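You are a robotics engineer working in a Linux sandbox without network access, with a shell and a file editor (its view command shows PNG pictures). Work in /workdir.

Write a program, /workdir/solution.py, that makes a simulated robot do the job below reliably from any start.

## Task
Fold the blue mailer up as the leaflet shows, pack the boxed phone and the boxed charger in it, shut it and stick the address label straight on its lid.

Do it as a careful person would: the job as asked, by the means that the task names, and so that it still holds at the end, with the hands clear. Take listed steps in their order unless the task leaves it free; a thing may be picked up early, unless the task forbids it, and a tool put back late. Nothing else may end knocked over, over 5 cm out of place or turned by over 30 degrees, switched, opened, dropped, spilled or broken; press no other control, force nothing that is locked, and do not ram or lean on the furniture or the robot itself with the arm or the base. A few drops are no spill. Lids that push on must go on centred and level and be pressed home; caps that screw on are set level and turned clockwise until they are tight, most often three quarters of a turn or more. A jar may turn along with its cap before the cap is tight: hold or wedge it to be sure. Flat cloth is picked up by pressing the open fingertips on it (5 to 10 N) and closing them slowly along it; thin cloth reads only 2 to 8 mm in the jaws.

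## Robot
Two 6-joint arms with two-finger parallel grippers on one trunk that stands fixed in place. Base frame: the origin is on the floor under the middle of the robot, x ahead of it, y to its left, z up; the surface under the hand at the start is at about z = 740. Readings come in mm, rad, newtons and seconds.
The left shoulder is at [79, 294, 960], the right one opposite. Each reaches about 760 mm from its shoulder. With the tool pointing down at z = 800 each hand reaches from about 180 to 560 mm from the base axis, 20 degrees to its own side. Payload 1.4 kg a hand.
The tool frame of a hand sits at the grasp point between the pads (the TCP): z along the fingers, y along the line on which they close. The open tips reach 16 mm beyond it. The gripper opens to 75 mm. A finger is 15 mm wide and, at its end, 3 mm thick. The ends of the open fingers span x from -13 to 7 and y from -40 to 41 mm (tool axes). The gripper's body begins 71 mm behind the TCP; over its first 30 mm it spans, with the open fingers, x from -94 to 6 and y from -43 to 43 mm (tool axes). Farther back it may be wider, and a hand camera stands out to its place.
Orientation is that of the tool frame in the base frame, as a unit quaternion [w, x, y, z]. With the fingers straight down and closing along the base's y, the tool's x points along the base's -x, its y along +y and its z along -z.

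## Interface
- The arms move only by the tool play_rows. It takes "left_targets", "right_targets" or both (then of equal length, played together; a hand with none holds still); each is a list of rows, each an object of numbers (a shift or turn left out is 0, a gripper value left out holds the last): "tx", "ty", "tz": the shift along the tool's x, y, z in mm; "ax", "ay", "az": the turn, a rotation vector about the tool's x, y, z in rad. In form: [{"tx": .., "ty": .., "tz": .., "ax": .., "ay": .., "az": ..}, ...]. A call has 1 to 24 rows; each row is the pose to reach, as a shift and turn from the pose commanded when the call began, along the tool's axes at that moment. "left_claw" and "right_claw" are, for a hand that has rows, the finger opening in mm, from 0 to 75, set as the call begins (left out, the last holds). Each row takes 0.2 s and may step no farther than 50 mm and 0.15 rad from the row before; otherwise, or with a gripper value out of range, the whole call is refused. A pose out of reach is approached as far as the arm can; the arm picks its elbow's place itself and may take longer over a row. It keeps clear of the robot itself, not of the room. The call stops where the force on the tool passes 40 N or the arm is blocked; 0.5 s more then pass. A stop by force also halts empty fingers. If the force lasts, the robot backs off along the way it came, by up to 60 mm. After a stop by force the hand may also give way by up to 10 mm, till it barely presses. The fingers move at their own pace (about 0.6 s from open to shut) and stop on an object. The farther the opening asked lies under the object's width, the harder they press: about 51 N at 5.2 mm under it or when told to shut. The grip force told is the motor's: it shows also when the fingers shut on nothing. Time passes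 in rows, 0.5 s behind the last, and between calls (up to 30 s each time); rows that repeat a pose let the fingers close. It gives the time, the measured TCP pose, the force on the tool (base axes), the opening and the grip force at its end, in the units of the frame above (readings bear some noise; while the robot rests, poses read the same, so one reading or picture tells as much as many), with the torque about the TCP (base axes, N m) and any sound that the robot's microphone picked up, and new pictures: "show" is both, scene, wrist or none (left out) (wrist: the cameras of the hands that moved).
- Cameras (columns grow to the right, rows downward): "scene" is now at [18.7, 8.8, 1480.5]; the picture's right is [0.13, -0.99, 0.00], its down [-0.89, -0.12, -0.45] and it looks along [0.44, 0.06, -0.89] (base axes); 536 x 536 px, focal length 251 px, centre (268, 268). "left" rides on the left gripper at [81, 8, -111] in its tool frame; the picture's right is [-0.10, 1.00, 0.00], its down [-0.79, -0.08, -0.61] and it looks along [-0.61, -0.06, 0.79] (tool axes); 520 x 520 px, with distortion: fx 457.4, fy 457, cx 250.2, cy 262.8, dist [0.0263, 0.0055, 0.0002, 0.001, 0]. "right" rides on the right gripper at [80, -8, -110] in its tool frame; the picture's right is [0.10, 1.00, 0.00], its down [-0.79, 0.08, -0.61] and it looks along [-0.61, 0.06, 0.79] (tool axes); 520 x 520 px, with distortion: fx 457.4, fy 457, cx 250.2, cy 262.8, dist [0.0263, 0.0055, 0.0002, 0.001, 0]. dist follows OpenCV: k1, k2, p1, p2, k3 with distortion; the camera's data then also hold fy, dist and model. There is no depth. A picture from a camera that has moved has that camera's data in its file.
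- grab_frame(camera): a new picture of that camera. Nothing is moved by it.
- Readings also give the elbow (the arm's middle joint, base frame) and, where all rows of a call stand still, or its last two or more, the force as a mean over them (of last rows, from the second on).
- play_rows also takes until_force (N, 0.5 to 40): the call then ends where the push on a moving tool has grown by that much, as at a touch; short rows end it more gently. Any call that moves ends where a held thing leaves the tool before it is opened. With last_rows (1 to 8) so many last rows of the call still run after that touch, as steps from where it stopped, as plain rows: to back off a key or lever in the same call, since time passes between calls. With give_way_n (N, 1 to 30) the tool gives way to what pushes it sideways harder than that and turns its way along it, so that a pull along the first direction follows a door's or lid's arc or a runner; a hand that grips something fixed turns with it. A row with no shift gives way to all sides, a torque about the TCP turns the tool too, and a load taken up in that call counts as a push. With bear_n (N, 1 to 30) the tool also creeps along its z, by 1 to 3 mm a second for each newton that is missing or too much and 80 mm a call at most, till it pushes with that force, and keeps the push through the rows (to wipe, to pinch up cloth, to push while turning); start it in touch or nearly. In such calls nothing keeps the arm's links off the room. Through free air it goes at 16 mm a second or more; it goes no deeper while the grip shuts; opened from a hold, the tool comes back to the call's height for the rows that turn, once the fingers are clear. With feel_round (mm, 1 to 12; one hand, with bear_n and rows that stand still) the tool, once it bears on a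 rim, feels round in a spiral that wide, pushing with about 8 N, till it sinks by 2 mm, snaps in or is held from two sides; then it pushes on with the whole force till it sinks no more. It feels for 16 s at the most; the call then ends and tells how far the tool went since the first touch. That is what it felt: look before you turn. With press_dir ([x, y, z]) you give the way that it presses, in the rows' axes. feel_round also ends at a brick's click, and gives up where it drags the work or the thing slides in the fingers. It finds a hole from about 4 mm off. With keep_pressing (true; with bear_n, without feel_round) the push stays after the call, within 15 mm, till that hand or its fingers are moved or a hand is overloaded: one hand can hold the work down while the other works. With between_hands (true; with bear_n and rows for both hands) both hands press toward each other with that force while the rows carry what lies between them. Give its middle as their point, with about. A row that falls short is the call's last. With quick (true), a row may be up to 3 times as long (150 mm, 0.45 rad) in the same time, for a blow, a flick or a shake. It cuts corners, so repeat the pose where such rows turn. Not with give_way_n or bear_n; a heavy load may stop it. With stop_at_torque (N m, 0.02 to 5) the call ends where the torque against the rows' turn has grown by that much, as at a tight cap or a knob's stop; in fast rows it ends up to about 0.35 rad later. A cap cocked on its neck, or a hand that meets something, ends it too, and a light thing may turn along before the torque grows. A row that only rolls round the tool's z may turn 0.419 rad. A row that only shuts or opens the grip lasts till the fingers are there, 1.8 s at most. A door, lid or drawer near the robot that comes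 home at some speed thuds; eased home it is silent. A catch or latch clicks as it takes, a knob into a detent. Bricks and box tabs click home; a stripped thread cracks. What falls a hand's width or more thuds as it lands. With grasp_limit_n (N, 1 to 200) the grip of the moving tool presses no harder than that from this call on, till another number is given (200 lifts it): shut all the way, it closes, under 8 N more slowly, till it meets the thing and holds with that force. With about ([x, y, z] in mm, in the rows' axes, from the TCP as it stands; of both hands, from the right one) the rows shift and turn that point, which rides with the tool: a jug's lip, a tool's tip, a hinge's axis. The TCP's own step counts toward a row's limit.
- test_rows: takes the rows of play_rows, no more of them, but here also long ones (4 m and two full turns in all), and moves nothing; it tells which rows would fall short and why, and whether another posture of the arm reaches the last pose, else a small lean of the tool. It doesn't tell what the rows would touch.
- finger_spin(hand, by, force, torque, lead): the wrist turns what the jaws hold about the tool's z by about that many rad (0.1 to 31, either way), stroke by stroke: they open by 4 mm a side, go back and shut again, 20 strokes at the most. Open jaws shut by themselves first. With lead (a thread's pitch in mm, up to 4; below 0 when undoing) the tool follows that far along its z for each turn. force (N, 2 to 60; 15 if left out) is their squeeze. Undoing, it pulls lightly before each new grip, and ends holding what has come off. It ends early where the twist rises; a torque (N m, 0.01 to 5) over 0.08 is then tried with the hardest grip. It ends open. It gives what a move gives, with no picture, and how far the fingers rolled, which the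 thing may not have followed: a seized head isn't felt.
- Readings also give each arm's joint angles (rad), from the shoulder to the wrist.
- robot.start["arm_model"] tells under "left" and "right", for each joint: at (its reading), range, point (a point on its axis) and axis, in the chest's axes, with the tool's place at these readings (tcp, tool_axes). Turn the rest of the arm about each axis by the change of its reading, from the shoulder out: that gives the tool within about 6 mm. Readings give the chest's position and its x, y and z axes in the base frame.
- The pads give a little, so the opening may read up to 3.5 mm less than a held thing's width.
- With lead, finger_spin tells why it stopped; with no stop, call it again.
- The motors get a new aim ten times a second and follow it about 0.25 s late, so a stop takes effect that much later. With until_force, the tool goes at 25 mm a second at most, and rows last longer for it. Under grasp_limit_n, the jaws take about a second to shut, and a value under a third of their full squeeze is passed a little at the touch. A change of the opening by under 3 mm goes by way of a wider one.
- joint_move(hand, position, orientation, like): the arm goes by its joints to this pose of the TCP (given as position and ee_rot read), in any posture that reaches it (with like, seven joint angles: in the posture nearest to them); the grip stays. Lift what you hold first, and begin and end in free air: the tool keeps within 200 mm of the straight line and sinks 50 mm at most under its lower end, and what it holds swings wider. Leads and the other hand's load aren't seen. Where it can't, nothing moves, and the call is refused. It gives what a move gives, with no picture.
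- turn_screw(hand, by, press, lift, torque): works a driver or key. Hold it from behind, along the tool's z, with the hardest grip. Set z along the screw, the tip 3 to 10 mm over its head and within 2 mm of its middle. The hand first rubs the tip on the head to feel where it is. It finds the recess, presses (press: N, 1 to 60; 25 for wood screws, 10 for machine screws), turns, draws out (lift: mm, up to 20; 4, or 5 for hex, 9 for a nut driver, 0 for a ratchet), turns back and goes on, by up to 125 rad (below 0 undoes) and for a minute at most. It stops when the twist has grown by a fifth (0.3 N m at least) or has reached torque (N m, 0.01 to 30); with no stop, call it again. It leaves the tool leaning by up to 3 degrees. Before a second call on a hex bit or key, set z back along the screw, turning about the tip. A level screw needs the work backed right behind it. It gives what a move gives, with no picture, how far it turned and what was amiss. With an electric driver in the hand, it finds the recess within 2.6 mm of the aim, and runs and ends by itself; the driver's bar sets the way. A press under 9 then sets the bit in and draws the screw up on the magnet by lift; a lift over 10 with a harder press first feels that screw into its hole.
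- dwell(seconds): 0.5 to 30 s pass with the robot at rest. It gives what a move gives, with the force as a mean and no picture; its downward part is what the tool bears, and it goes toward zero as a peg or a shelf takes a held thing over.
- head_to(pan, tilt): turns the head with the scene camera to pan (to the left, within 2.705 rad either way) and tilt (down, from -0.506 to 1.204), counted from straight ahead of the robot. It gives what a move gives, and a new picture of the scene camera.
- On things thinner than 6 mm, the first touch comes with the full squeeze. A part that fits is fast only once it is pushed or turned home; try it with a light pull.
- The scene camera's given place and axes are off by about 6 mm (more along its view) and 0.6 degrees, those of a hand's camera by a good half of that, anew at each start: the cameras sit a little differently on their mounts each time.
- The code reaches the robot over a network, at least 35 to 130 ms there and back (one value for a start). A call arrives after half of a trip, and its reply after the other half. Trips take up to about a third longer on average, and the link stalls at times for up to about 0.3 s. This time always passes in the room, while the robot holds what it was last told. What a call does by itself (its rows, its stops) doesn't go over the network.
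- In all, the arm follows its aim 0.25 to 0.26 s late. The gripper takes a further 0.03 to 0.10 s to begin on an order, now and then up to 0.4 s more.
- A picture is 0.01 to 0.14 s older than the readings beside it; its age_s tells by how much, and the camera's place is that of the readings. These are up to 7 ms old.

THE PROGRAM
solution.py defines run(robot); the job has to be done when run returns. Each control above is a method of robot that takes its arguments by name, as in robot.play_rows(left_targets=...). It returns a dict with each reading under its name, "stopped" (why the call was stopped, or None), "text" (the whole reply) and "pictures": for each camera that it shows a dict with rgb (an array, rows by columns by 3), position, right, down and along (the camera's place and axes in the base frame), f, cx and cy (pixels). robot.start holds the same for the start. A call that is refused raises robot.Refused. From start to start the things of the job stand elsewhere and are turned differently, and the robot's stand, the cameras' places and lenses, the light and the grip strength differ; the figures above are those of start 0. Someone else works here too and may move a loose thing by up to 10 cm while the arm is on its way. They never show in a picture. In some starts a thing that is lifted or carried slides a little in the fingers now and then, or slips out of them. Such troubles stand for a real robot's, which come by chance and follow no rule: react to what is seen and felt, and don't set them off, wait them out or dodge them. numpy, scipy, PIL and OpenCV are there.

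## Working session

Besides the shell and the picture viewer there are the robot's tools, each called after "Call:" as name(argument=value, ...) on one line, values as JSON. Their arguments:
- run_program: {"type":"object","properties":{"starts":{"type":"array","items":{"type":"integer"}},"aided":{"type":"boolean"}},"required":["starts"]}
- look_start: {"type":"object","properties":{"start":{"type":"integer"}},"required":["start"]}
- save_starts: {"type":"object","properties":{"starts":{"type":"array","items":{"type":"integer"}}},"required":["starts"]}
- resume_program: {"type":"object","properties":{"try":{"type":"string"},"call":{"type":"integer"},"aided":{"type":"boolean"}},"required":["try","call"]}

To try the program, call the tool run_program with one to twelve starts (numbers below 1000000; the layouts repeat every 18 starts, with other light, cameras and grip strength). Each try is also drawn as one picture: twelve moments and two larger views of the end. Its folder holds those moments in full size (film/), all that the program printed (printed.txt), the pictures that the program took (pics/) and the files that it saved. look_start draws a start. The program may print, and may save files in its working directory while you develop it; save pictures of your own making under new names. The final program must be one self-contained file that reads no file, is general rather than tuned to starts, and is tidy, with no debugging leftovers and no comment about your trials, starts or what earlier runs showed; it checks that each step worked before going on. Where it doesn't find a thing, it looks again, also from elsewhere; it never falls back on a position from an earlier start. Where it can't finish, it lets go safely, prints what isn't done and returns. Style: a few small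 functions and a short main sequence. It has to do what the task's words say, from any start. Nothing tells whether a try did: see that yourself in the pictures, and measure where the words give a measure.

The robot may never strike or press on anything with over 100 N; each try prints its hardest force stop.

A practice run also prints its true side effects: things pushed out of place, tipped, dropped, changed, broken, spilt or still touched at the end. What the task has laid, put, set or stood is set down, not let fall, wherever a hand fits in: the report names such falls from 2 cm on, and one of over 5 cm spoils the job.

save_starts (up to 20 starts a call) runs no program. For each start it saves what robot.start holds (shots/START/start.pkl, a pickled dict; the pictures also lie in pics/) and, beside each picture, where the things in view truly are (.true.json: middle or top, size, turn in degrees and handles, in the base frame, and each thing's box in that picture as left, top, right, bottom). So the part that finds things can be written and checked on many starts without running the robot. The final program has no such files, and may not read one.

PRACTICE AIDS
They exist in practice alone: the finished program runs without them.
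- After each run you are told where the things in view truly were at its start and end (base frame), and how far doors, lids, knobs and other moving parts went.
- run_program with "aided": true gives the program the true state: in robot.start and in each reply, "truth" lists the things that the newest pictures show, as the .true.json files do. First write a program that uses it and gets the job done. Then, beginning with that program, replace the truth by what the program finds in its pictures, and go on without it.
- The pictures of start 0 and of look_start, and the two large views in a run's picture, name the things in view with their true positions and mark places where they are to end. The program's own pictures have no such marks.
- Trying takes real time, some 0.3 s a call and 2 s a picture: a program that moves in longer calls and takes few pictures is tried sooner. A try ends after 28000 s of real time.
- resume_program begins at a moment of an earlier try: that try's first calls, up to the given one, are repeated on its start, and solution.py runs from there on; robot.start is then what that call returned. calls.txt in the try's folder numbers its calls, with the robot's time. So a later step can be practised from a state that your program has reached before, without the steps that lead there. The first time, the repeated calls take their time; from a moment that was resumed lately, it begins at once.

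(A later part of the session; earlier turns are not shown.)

```bash
cd /workdir && ls && wc -l src/*.py dev/*.py
```

```text
dev
pics
runs
shots
solution.py
src
start0
v
   287 src/p1_arm.py
   223 src/p2_world.py
   341 src/p3_see.py
   374 src/p4_fold.py
   189 src/p5_pack.py
   134 src/p6_main.py
    29 dev/box.py
     8 dev/build.py
    26 dev/clr.py
    19 dev/clr2.py
   144 dev/ctl.py
    67 dev/dry.py
    33 dev/errm.py
   205 dev/exp.py
    35 dev/fitfk.py
    48 dev/geo.py
    31 dev/grid.py
   104 dev/h.py
   107 dev/kin.py
    23 dev/lay.py
    24 dev/mkcal.py
    20 dev/off.py
    47 dev/opt.py
    35 dev/plan.py
    26 dev/raw.py
    33 dev/servo.py
  1548 dev/sol.py
    19 dev/srch.py
   405 dev/st.py
    22 dev/sweep_back.py
    17 dev/t.py
    11 dev/t2.py
    20 dev/tcal.py
    18 dev/tcal2.py
    75 dev/tmpl.py
    19 dev/tv.py
    15 dev/vis0.py
    13 dev/x_probe.py
    17 dev/x_pry.py
  4811 total
```

```bash
cd /workdir && cat src/p1_arm.py
```

```text
"""Fold a mailer, pack two boxed goods in it, shut it and label it, with two soft-jointed arms.

Lengths are in mm, forces in N, joint angles in rad and all other angles in degrees.
"""
from itertools import product

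import cv2
import numpy as np
from scipy.sparse.csgraph import shortest_path
from scipy.spatial.distance import cdist
from scipy.spatial.transform import Rotation

TABLE = 740.
SIDE = {'left': 1, 'right': -1}
HAND = {1: 'left', -1: 'right'}
OTHER = {'left': 'right', 'right': 'left'}
X, Y, Z = np.eye(3)
NIL = np.zeros(3)


class Trouble(Exception):
    """A step did not go as it should."""


# ---------------------------------------------------------------- frames

def spin(vector):
    return cv2.Rodrigues(np.array(vector, float))[0]


def turn(axis, degrees):
    return spin(axis * np.radians(degrees))


def frame(R=np.eye(3), p=NIL):
    T = np.eye(4)
    T[:3, :3], T[:3, 3] = R, p
    return T


def inv(T):
    return frame(T[:3, :3].T, -T[:3, :3].T @ T[:3, 3])


def apply(T, points):
    return np.asarray(points, float) @ T[:3, :3].T + T[:3, 3]


def shift(T, x=0, y=0, z=0):
    return frame(p=[x, y, z]) @ T


def twist(v):
    return frame(spin(v[3:]), v[:3])


def untwist(T):
    return np.r_[T[:3, 3], Rotation.from_matrix(T[:3, :3]).as_rotvec()]


def blend(A, B, t):
    return frame(A[:3, :3] @ spin(untwist(inv(A) @ B)[3:] * t), A[:3, 3] + t * (B[:3, 3] - A[:3, 3]))


def gap(A, B):
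    """The distance and the angle (rad) between two frames."""
    return np.linalg.norm(untwist(inv(A) @ B).reshape(2, 3), axis=1)


def on_table(x, y, yaw=0):
    return frame(turn(Z, yaw), [x, y, TABLE])


def heading(T):
    return np.degrees(np.arctan2(T[1, 0], T[0, 0]))


def tilt(yaw, to_x=0, to_y=0):
    """Fingers down with the camera looking toward yaw, then the wrist leant toward +x and toward +y."""
    return turn(X, -to_y) @ turn(Y, to_x) @ turn(Z, yaw) @ np.diag([-1., 1, -1])


def at(point, R, jaw=0):
    """The tool frame that puts the fingertips on a point, or the one tip that stands at jaw along the tool's y."""
    return frame(R, point - R @ [0, jaw, 16])


def fractions(count):
    count = int(np.ceil(count - 1e-6))
    return np.arange(1, count + 1) / count


def lookup(key, rows):
    """The other columns of a table, where its first column reads key."""
    columns = np.array(rows, float).T
    return [np.interp(key, columns[0], column) for column in columns[1:]]


# ---------------------------------------------------------------- the arms

Q_MIN = np.array([-2.583, -1.535, .4, -1.535, .035, -2.059])
Q_MAX = np.array([3.019, 2.059, 3.054, 1.535, 3.106, 2.059])
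Q_MID = np.array([.4, .6, 1.5, 1., 1.57, 0])
FLANGE = np.array([[0., 0, 1], [0, 1, 0], [-1, 0, 0]])
STIFF = np.array([80, 80, 80, 10, 10, 10]) * 1e3        # N mm / rad
DRAG = np.array([6, 16, 11, 7, 3, 8]) * 1e-3            # how far friction makes each joint lag
# The error model: joint zeros, flex under weight, gains, backlash, the arm's mount and the camera's mount.
ERROR_SPREAD = np.r_[.01, .013, .013, .055, .03, .05, 0, .001, .002, .005, .007, .004, np.full(6, .004), np.full(6, .001),
                     2.5, 1.5, 2, .003, .003, .002, 4, 4, 4, .004, .004, .003]
ERROR_MEAN = np.r_[np.zeros(6), 0, .0012, .0007, .01, .009, .0035, 0, 0, 0, 0, -.005, 0, -.0027, np.full(5, -.0007), 0, 0, -1, 0, -.016, np.zeros(7)]
# The readings are made to hold at a home pose, so wrong joint zeros show as this shift of the left arm's mount.
HOME_SHIFT = np.array([[0, 0, 0, 235, 0, 0], [284, 0, 0, 0, -162, 41], [0, 0, 0, -42, 0, 0]])
# Balls (x, y, z, radius) that fill one finger and the rest of the hand, in the tool frame.
FINGER = np.array([[0, 1, 12, 5], [-2, 2, 2, 7], [-1, 4, -12, 8], [-18, 4, -12, 9], [-3, 6, -30, 10], [-20, 6, -30, 10],
                   [-36, 6, -31, 10], [-8, 11, -53, 15], [-32, 11, -53, 15], [-56, 11, -55, 15]], float)
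PALM = np.array([[x, y, -83, 22] for x in (-12, -44, -76) for y in (-28, 0, 28)]
                + [[-45, -47, -80, 16], [-45, 47, -80, 16], [-44, 0, -125, 33], [-44, 0, -168, 36], [88, 8, -121, 24],
                   [0, 0, -124, 9], [18, 2, -124, 9], [36, 4, -124, 9], [54, 6, -124, 9]], float)


def chain(hand, q):
    """Joint points, joint axes and the tool frame at joint angles q."""
    s = SIDE[hand]
    R0 = spin(-s * q[0] * Z)
    R3 = R0 @ spin((q[1] + q[2] + q[3] - np.pi / 2) * Y)
    R4 = R3 @ spin(s * (q[4] - np.pi / 2) * Z)
    R5 = R4 @ spin(-s * q[5] * X)
    points = np.cumsum([[60, 300 * s, 960], R0 @ [20, 0, 0], R0 @ spin(q[1] * Y) @ [0, 0, 264],
                        R0 @ spin((q[1] + q[2] - np.pi / 2) * Y) @ [245, 0, 60], R3 @ [74, 0, 0], NIL], axis=0)
    axes = np.array([-s * Z, R0[:, 1], R0[:, 1], R0[:, 1], s * R3[:, 2], -s * R4[:, 0]])
    return points, axes, frame(R5 @ FLANGE, points[5] + R5 @ [166.3, 0, -44])


def fk(hand, q):
    return chain(hand, q)[2]


def ik(hand, T):
    """Joint angles for a tool frame; where the arm is too short, those of the stretched arm."""
    s = SIDE[hand]
    wrist = apply(T, [-44, 0, -166.3]) - [60, 300 * s, 960]
    bearing = np.arctan2(wrist[1], wrist[0])
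    M = spin(-bearing * Z) @ T[:3, :3] @ FLANGE.T
    yaw, pitch = np.arcsin(np.clip(M[1, 0], -1, 1)), np.arctan2(-M[0, 0], -M[2, 0]) + np.pi / 2
    N = spin(-yaw * Z) @ spin(-pitch * Y) @ M
    out, up = np.hypot(*wrist[:2]) - 20 - 74 * np.cos(pitch), wrist[2] + 74 * np.sin(pitch)
    fore = np.hypot(245, 60)
    bend = np.arccos(np.clip((out ** 2 + up ** 2 - 264 ** 2 - fore ** 2) / (2 * 264 * fore), -1, 1))
    shoulder = np.arctan2(out, up) - np.arctan2(fore * np.sin(bend), 264 + fore * np.cos(bend))
    elbow = bend + np.arctan2(60, 245)
    return np.array([-s * bearing, shoulder, elbow, pitch + np.pi / 2 - shoulder - elbow, np.pi / 2 + s * yaw,
                     -s * np.arctan2(N[2, 1], N[1, 1])])


def margin(hand, T):
    """How far the nearest joint is from its limit at this tool frame; below 0 when out of reach."""
    q = ik(hand, T)
    return min((q - Q_MIN).min(), (Q_MAX - q).min())


def true_tool(hand, q, way, error):
    """Where the tool truly is at motor angles q, which last ran in the directions way."""
    points, axes, T = chain(hand, q)
    weight = np.zeros(6)
    spots = [*(points[1:4] + points[2:5]) / 2, apply(T, [-35, 0, -115])]
    for spot, mass, n in zip(spots, (1.4, 1., .5, .9), (2, 3, 4, 6)):
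        lever = spot - points[:n]
        weight[:n] += mass * 9.81e-3 * (axes[:n, 1] * lever[:, 0] - axes[:n, 0] * lever[:, 1])
    bent = q + error[:6] + error[6:12] * weight + error[12:18] * (q - Q_MID) + error[18:24] * way
    return frame(p=points[0] + HOME_SHIFT @ error[:6] * [1, SIDE[hand], 1]) @ twist(error[24:30]) @ frame(p=-points[0]) @ fk(hand, bent)


def read_tool(reply, hand):
    return frame(Rotation.from_quat(np.roll(reply[hand + '_ee_rot'], -1)).as_matrix(), reply[hand + '_position'])


class Arm:
    """One arm: where it truly is (pose), where it shall be (goal), and the pose commanded for that (aim)."""

    def __init__(self, hand, reply):
        self.hand, self.error, self.way, self.load = hand, ERROR_MEAN, np.zeros(6), np.zeros((0, 4))
        self.read(reply)
        self.rest(read_tool(reply, hand))

    def read(self, reply):
        self.q = ik(self.hand, read_tool(reply, self.hand))
        self.width, self.grip = reply[self.hand + '_width'], reply[self.hand + '_finger_force']

    def rest(self, aim):
        self.aim, self.goal_q, self.wrench, self.sure = aim, ik(self.hand, aim), np.zeros(6), True
        self.goal = true_tool(self.hand, self.goal_q, self.way, self.error)

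    @property
    def pose(self):
        return true_tool(self.hand, self.q, self.way, self.error)

    def motors(self, T):
        q = wanted = ik(self.hand, T)
        for _ in range(3):
            q = q + wanted - ik(self.hand, true_tool(self.hand, q, self.way, self.error))
        return q

    def command(self, T, wrench):
        """The aim under which the soft joints hold the tool at T while its fingertips exert the wrench."""
        q = self.motors(T)
        self.way = np.clip(self.way + (q - self.goal_q) / 1.5e-3, -1, 1)
        self.goal, self.goal_q, self.wrench = T, q, wrench
        points, axes, tool = chain(self.hand, q)
        give = (np.cross(axes, apply(tool, 16 * Z) - points) @ wrench[:3] + axes @ wrench[3:]) / STIFF
        give /= max(1, *gap(tool, fk(self.hand, q + give)) / [92, .3])
        return fk(self.hand, np.clip(q + DRAG * self.way + give, Q_MIN + .02, Q_MAX - .02))

    def mend(self):
        """The aim that takes out what the joints still miss of their goal."""
        miss = self.goal_q - self.q
        back = (miss * self.way < 0) & (np.abs(miss) > 2e-3)
        step = miss * ((miss * self.way > 0) | back) - 1.6 * DRAG * self.way * back
        self.way = np.where(back, -self.way, self.way)
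        return fk(self.hand, np.clip(ik(self.hand, self.aim) + np.clip(step, -.04, .04), Q_MIN + .02, Q_MAX - .02))

    def balls(self, q, width):
        """Balls that fill the arm when its joints truly stand at q: fingers first, the upper arm last."""
        points, axes, T = chain(self.hand, q)
        jaw = FINGER + [0, width / 2, 0, 0]
        tool = np.vstack([jaw, jaw * [1, -1, 1, 1], self.load, PALM * [1, SIDE[self.hand], 1, 1]])
        links = np.vstack([points[4] + SIDE[self.hand] * 45 * axes[4], np.linspace(points[3], points[2], 7),
                           np.linspace(points[2], points[1], 6)[1:-1]])
        return np.vstack([np.c_[apply(T, tool[:, :3]), tool[:, 3]], np.c_[links, np.full(len(links), 40)]])

    @property
    def shape(self):
        return self.balls(ik(self.hand, self.pose), self.width)


class Rig:
    """Both arms on the robot."""

    def __init__(self, robot):
        self.robot, self.heard = robot, ''
        self.arms = {hand: Arm(hand, robot.start) for hand in SIDE}

    def play(self, aims, **options):
        """Command a list of poses for one hand, or for each."""
        for hand, poses in aims.items():
            arm = self.arms[hand]
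            options[hand + '_targets'] = [dict(zip(('tx', 'ty', 'tz', 'ax', 'ay', 'az'), untwist(inv(arm.aim) @ T).tolist())) for T in poses]
        reply = self.robot.play_rows(**options)
        self.heard += reply['text']
        short = 'out of reach' in reply['text'] and not reply['stopped']
        for hand, arm in self.arms.items():
            arm.read(reply)
            arm.aim = aims.get(hand, [arm.aim])[-1]
            if 'now the measured' in reply['text']:
                arm.rest(read_tool(reply, hand))
            elif short and hand in aims:
                arm.rest(read_tool(reply, hand))
                arm.sure = False
        if short or reply['stopped']:
            raise Trouble(reply['stopped'] or 'an arm could not reach')

    def move(self, paths, step=10, jaws=None, hold=0, settle=0, grip=200):
        """Take one hand, or both in step, through lists of (true tool frame, wrench), by at most step mm a row."""
        arms = [self.arms[hand] for hand in paths]
        if min(margin(hand, T) for hand, path in paths.items() for T, _ in path) < -.15:
            raise Trouble('a pose lies beyond the arm')
        aims = [[arm.aim for arm in arms]]
        for ends in zip(*paths.values()):
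            legs = [(arm, arm.goal, arm.wrench, *end) for arm, end in zip(arms, ends)]
            rows = max(max(1, *gap(A, B) / [step, min(.13, step / 100)], np.linalg.norm((g - f)[:3]) / 7) for _, A, f, B, g in legs)
            for t in fractions(rows):
                pairs = list(zip(aims[-1], [arm.command(blend(A, B, t), f + (g - f) * t) for arm, A, f, B, g in legs]))
                aims += [[blend(*pair, part) for pair in pairs] for part in fractions(max(max(1, *gap(*pair) / [49, .148]) for pair in pairs))]
        aims += aims[-1:] * hold
        options = {} if jaws is None else {'grasp_limit_n': float(grip), **{hand + '_claw': float(jaws) for hand in paths}}
        for k in range(1, len(aims), 24):
            self.play(dict(zip(paths, zip(*aims[k:k + 24]))), **options)
        for _ in range(settle):
            self.play({arm.hand: [arm.mend()] for arm in arms})

    def swing(self, hand, T):
        """Go to T by the robot's own joint move, after which the commanded pose is known exactly."""
        arm = self.arms[hand]
        quaternion = np.roll(Rotation.from_matrix(T[:3, :3]).as_quat(), 1)
        before = arm.q
        arm.read(self.robot.joint_move(hand=hand, position=T[:3, 3].tolist(), orientation=quaternion.tolist()))
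        arm.way = np.clip(arm.way + (arm.q - before) / 1.5e-3, -1, 1)
        arm.rest(T)
```

```bash
cd /workdir && cat src/p2_world.py
```

```text
# ---------------------------------------------------------------- the things

def blank():
    """Each panel's parent, a point of its crease, the way it runs from there, and its outline on the flat blank.

    The mailer's frame lies under the middle of its base, with x toward the lid; the card is 3 mm thick.
    """
    whole = {'base': (None, 0, 1, [(-51.6, 93.2), (51.6, 93.2)]),
             'front': ('base', -51.6, -1, [(-104.2, 3.5), (-107, 8.3), (-114.6, 10.7), (-114.6, 90), (-51.6, 90)]),
             'back': ('base', 51.6, 1, [(51.6, 90), (114.2, 90)]),
             'lid': ('back', 114.2, 1, [(114.2, 82.5), (215, 82.5)]),
             'tuck': ('lid', 215, 1, [(215, 77.3), (251, 77.3), (261, 74.3), (268, 67.3), (271, 57)])}
    panels = {name: (parent, x * X, way * X, np.array(half + [(a, -b) for a, b in half[::-1]]))
              for name, (parent, x, way, half) in whole.items()}
    for s in (1, -1):
        for name, parent, outline in (
                ('front ear', 'front', [(-112.8, 90), (-111.5, 112), (-98, 137), (-58, 137), (-54.5, 132), (-55, 90)]),
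                ('back ear', 'back', [(55, 90), (54.5, 132), (58, 137), (98, 137), (111.5, 112), (112.8, 90)]),
                ('wing', 'lid', [(116, 82.5), (120.3, 97), (127.3, 110.5), (139.5, 124), (158, 136), (188.3, 136), (207.2, 82.5)]),
                ('outer', 'base', [(-53, 93.2), (-53, 156.3), (53, 156.3), (53, 93.2)]),
                ('top', ('outer', s), [(-48.4, 156.3), (-48.2, 163), (48.2, 163), (48.4, 156.3)]),
                ('inner', ('top', s), [(-48.2, 163), (-46, 223.3), (46, 223.3), (48.2, 163)])):
            panels[name, s] = (parent, outline[0][1] * s * Y, s * Y, (np.array(outline) * [1, s])[::s])
    return panels


PANELS = blank()
BOUNDS = np.array([[[*outline.min(0), 0], [*outline.max(0), 3]] for *_, outline in PANELS.values()])
GOODS = {'phone': (128, 56, 19), 'charger': (78, 46, 20)}
LABEL, FEEDER_TOP, LID_TOP = (80, 60, 0), 75, 63.5


def folded(angles):
    """The frame that takes each panel from the flat blank to where it is at these angles."""
    frames = {}
    for name, (parent, point, way, _) in PANELS.items():
        R, pivot = turn(way[1] * X - way[0] * Y, angles.get(name, 0)), point + 1.5 * Z
        frames[name] = frames.get(parent, np.eye(4)) @ frame(R, pivot - R @ pivot)
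    return frames


def block(T, low, high, room):
    """A box, from corner low to corner high of frame T, that the arms should pass at a distance of room."""
    return inv(T @ frame(p=np.add(low, high) / 2)), np.subtract(high, low) / 2, room


def stack(blocks):
    return [np.array(column) for column in zip(*blocks)]


def clearance(blocks, balls):
    """For each of the stacked blocks, how much more room the balls leave it than is wanted."""
    frames, halves, wanted = blocks
    beyond = np.abs(frames[:, :3, :3] @ balls[:, :3].T + frames[:, :3, 3:]) - halves[:, :, None]
    return (np.linalg.norm(np.maximum(beyond, 0), axis=1) + np.minimum(beyond.max(1), 0) - balls[:, 3]).min(1) - wanted


class Thing:
    """Something on the table; its pose, once it is found, lies under its middle, with x along its length."""

    def __init__(self, name, size=None):
        self.name, self.size, self.pose = name, size, None


class Cell(Rig):
    """The arms, and what is known of everything around them."""

    def __init__(self, robot):
        super().__init__(robot)
        self.mailer, self.label = Thing('mailer'), Thing('label', LABEL)
        self.goods = [Thing(name, size) for name, size in GOODS.items()]
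        self.angles = dict.fromkeys(list(PANELS)[1:], 0.)
        self.scene_error, self.held = np.zeros(6), None
        self.corner = self.leaflet = self.front = self.feeder = self.place = None

    def blocks(self, without=None):
        base = np.eye(4)
        blocks = [block(base, [-2000, -2000, 0], [2000, 2000, TABLE], 12), block(base, [-77, -405, 873], [150, 405, 893], 15),
                  block(base, [-50, -50, 873], [50, 50, 1500], 50),
                  *(block(on_table(*self.corner, yaw), [0, -2000, 0], [500, 2000, 2000], 20) for yaw in (45, -45)),
                  block(on_table(self.leaflet, self.corner[1]) @ frame(turn(Y, 22)), [0, -250, 0], [200, 250, 260], 15)]
        blocks += [block(self.feeder, [-21, -62, -FEEDER_TOP], [105, 62, 0], 15)] * (without is not self.label)
        blocks += [block(good.pose, np.multiply(good.size, [-.5, -.5, 0]), np.multiply(good.size, [.5, .5, 1]), 12)
                   for good in self.goods if good is not without]
        return blocks + [block(self.mailer.pose @ T, *bounds, 12) for T, bounds in zip(folded(self.angles).values(), BOUNDS)]


# ---------------------------------------------------------------- getting about

# Places to try on a way: so far back along the fingers, then so far ahead, to the hand's own side, and up.
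DETOURS = ((0, 0, 0, 40), (0, 0, 0, 90), (0, 0, 0, 160), (45, 0, 0, 0), (110, 0, 0, 0), (0, 0, 90, 0), (0, -40, 0, 70),
           (30, 0, 130, 60), (30, -80, 40, 110), (30, -60, 200, 40), (60, -40, 120, 170))


class Space:
    """What one arm has to keep clear of."""

    def __init__(self, cell, hand, width, without=None):
        self.hand, self.arm, self.width = hand, cell.arms[hand], width
        self.blocks, self.other = stack(cell.blocks(without)), cell.arms[OTHER[hand]].shape

    def room(self, q):
        """The room that is left to each obstacle, beyond what is wanted, at joint angles q."""
        balls = self.arm.balls(q, self.width)
        apart = cdist(balls[:, :3], self.other[:, :3]) - balls[:, 3:] - self.other[:, 3]
        return np.r_[clearance(self.blocks, balls), apart.min() - 15, apart[2 * len(FINGER):, 2 * len(FINGER):].min() - 50]

    def ease(self, poses, fixed=False):
        """How well the arm reaches all these poses, among all things or the fixed ones: above 0 if it does, 20 at best."""
        reach = 100 * min(margin(self.hand, T) for T in poses) - 4
        return reach - 100 if reach < 0 else min(20, reach, *(self.room(ik(self.hand, T))[:7 if fixed else None].min() + 8 for T in poses))

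    def route(self, start, goal):
        """Joint angles to pass from one tool frame to another: the shortest way that leaves the most room."""
        spots = [shift(T @ frame(p=-back * Z), x, y * SIDE[self.hand], z) for T in (start, goal) for back, x, y, z in DETOURS]
        nodes = np.array([ik(self.hand, T) for T in [start, goal] + [T for T in spots if margin(self.hand, T) > .03]])
        cost, tried = 350 * cdist(nodes, nodes) + 30, set()
        while True:
            came, way = shortest_path(cost, indices=0, return_predecessors=True)[1], [1]
            while way[0]:
                way.insert(0, came[way[0]])
            new = set(zip(way, way[1:])) - tried
            if not new:
                return nodes[way]
            for a, b in new:
                cost[a, b] += 6 * sum((np.minimum(self.room(q), 0) ** 2).sum() for q in between(nodes[a], nodes[b], .055))
            tried |= new


def between(a, b, step):
    return np.linspace(a, b, int(np.linalg.norm(b - a) / step) + 2)[1:]


def travel(cell, hand, T, jaws=None, force=NIL, without=None):
    """Take a hand to T through free air, slowly where it is tight; the jaws change where there is the most room."""
    arm = cell.arms[hand]
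    if margin(hand, T) < -.05:
        raise Trouble(f'a pose lies beyond the {hand} arm')
    if not arm.sure:
        cell.swing(hand, shift(arm.aim, z=15))
    space = Space(cell, hand, max(arm.width, jaws or 0), without)
    nodes = space.route(arm.goal, T)
    joints = [nodes[0]]
    for a, b in zip(nodes, nodes[1:]):
        tight = min(space.room(q).min() for q in between(a, b, .1)) < 10
        joints += [*between(a, b, .06 if tight else .11), b]
    path = [(fk(hand, q), np.r_[force, NIL]) for q in joints[:-1]]
    change = 0 if jaws is None or abs(jaws - arm.width) < 3 else int(np.argmax([min(space.room(q).min(), 15) for q in joints[:-1]]))
    if change:
        cell.move({hand: path[:change]}, step=48)
    cell.move({hand: path[change:]}, step=48, jaws=jaws, hold=max(0, 3 + change - len(path)))


def aim_camera(hand, target, R, distance):
    """The tool frame, turned by R, whose camera has the target in plain view at this distance."""
    return frame(R, target - R @ ([81, 8 * SIDE[hand], -111] + distance * np.array([-.45, 0, .89])))


class Hand:
    """A hand that is moved in the frame of a thing; with side -1 that frame is mirrored, left for right."""

    def __init__(self, cell, name, side=1, thing=None):
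        self.cell, self.name, self.arm, self.thing = cell, name, cell.arms[name], thing or cell.mailer
        self.flip = np.diag([1., side, 1, 1])

    def world(self, T):
        return self.thing.pose @ self.flip @ T @ self.flip

    def local(self, T):
        return self.flip @ inv(self.thing.pose) @ T @ self.flip

    @property
    def pose(self):
        return self.local(self.arm.pose)

    @property
    def goal(self):
        return self.local(self.arm.goal)

    def tip(self, jaw=0):
        return apply(self.pose, [0, jaw, 16])

    def path(self, *items):
        """Poses, each alone or paired with the force (and torque) that the fingertips are to exert, in the base frame."""
        R = (self.thing.pose @ self.flip)[:3, :3]
        pairs = [item if isinstance(item, tuple) else (item, NIL) for item in items]
        return [(self.world(T), np.r_[R @ push[:3], self.flip[1, 1] * R @ np.r_[push, NIL][3:6]]) for T, push in pairs]

    def go(self, *items, **options):
        self.cell.move({self.name: self.path(*items)}, **options)

    def travel(self, T, jaws=None, **options):
        travel(self.cell, self.name, self.world(T), jaws, **options)

    def press(self, T, push, jaws, within=6):
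        """Set the fingertips down at T, again if they land too far off, and bear on them."""
        push = np.array(push, float)
        self.travel(shift(T, z=25), jaws)
        for _ in range(3):
            self.go(shift(T, z=6), step=10, settle=1)
            self.go(shift(T, z=-1), (shift(T, z=-1), .15 * push), (T, .4 * push), (T, push), step=3.5)
            miss = (self.tip() - apply(T, 16 * Z))[:2]
            if np.linalg.norm(miss) < within:
                break
            self.go(T, shift(T, z=12), step=6)
        else:
            self.go(shift(T, z=-1), (T, .4 * push), (T, push), step=3.5)

    def lift(self, height=15, **options):
        self.go(self.pose, shift(self.pose, z=height), **options)

    def follow(self, T, push, tries=3, **options):
        """Move to T against springy card, pushing harder for what the tips still miss; returns the push."""
        for _ in range(tries):
            self.go((T, push), step=8, **options)
            miss, options = apply(T, 16 * Z) - self.tip(), {}
            if np.linalg.norm(miss) < 2.2:
                break
            push = push + miss * [.22, .22, .4]
            push /= max(1, np.linalg.norm(push) / 12)
        return push
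```

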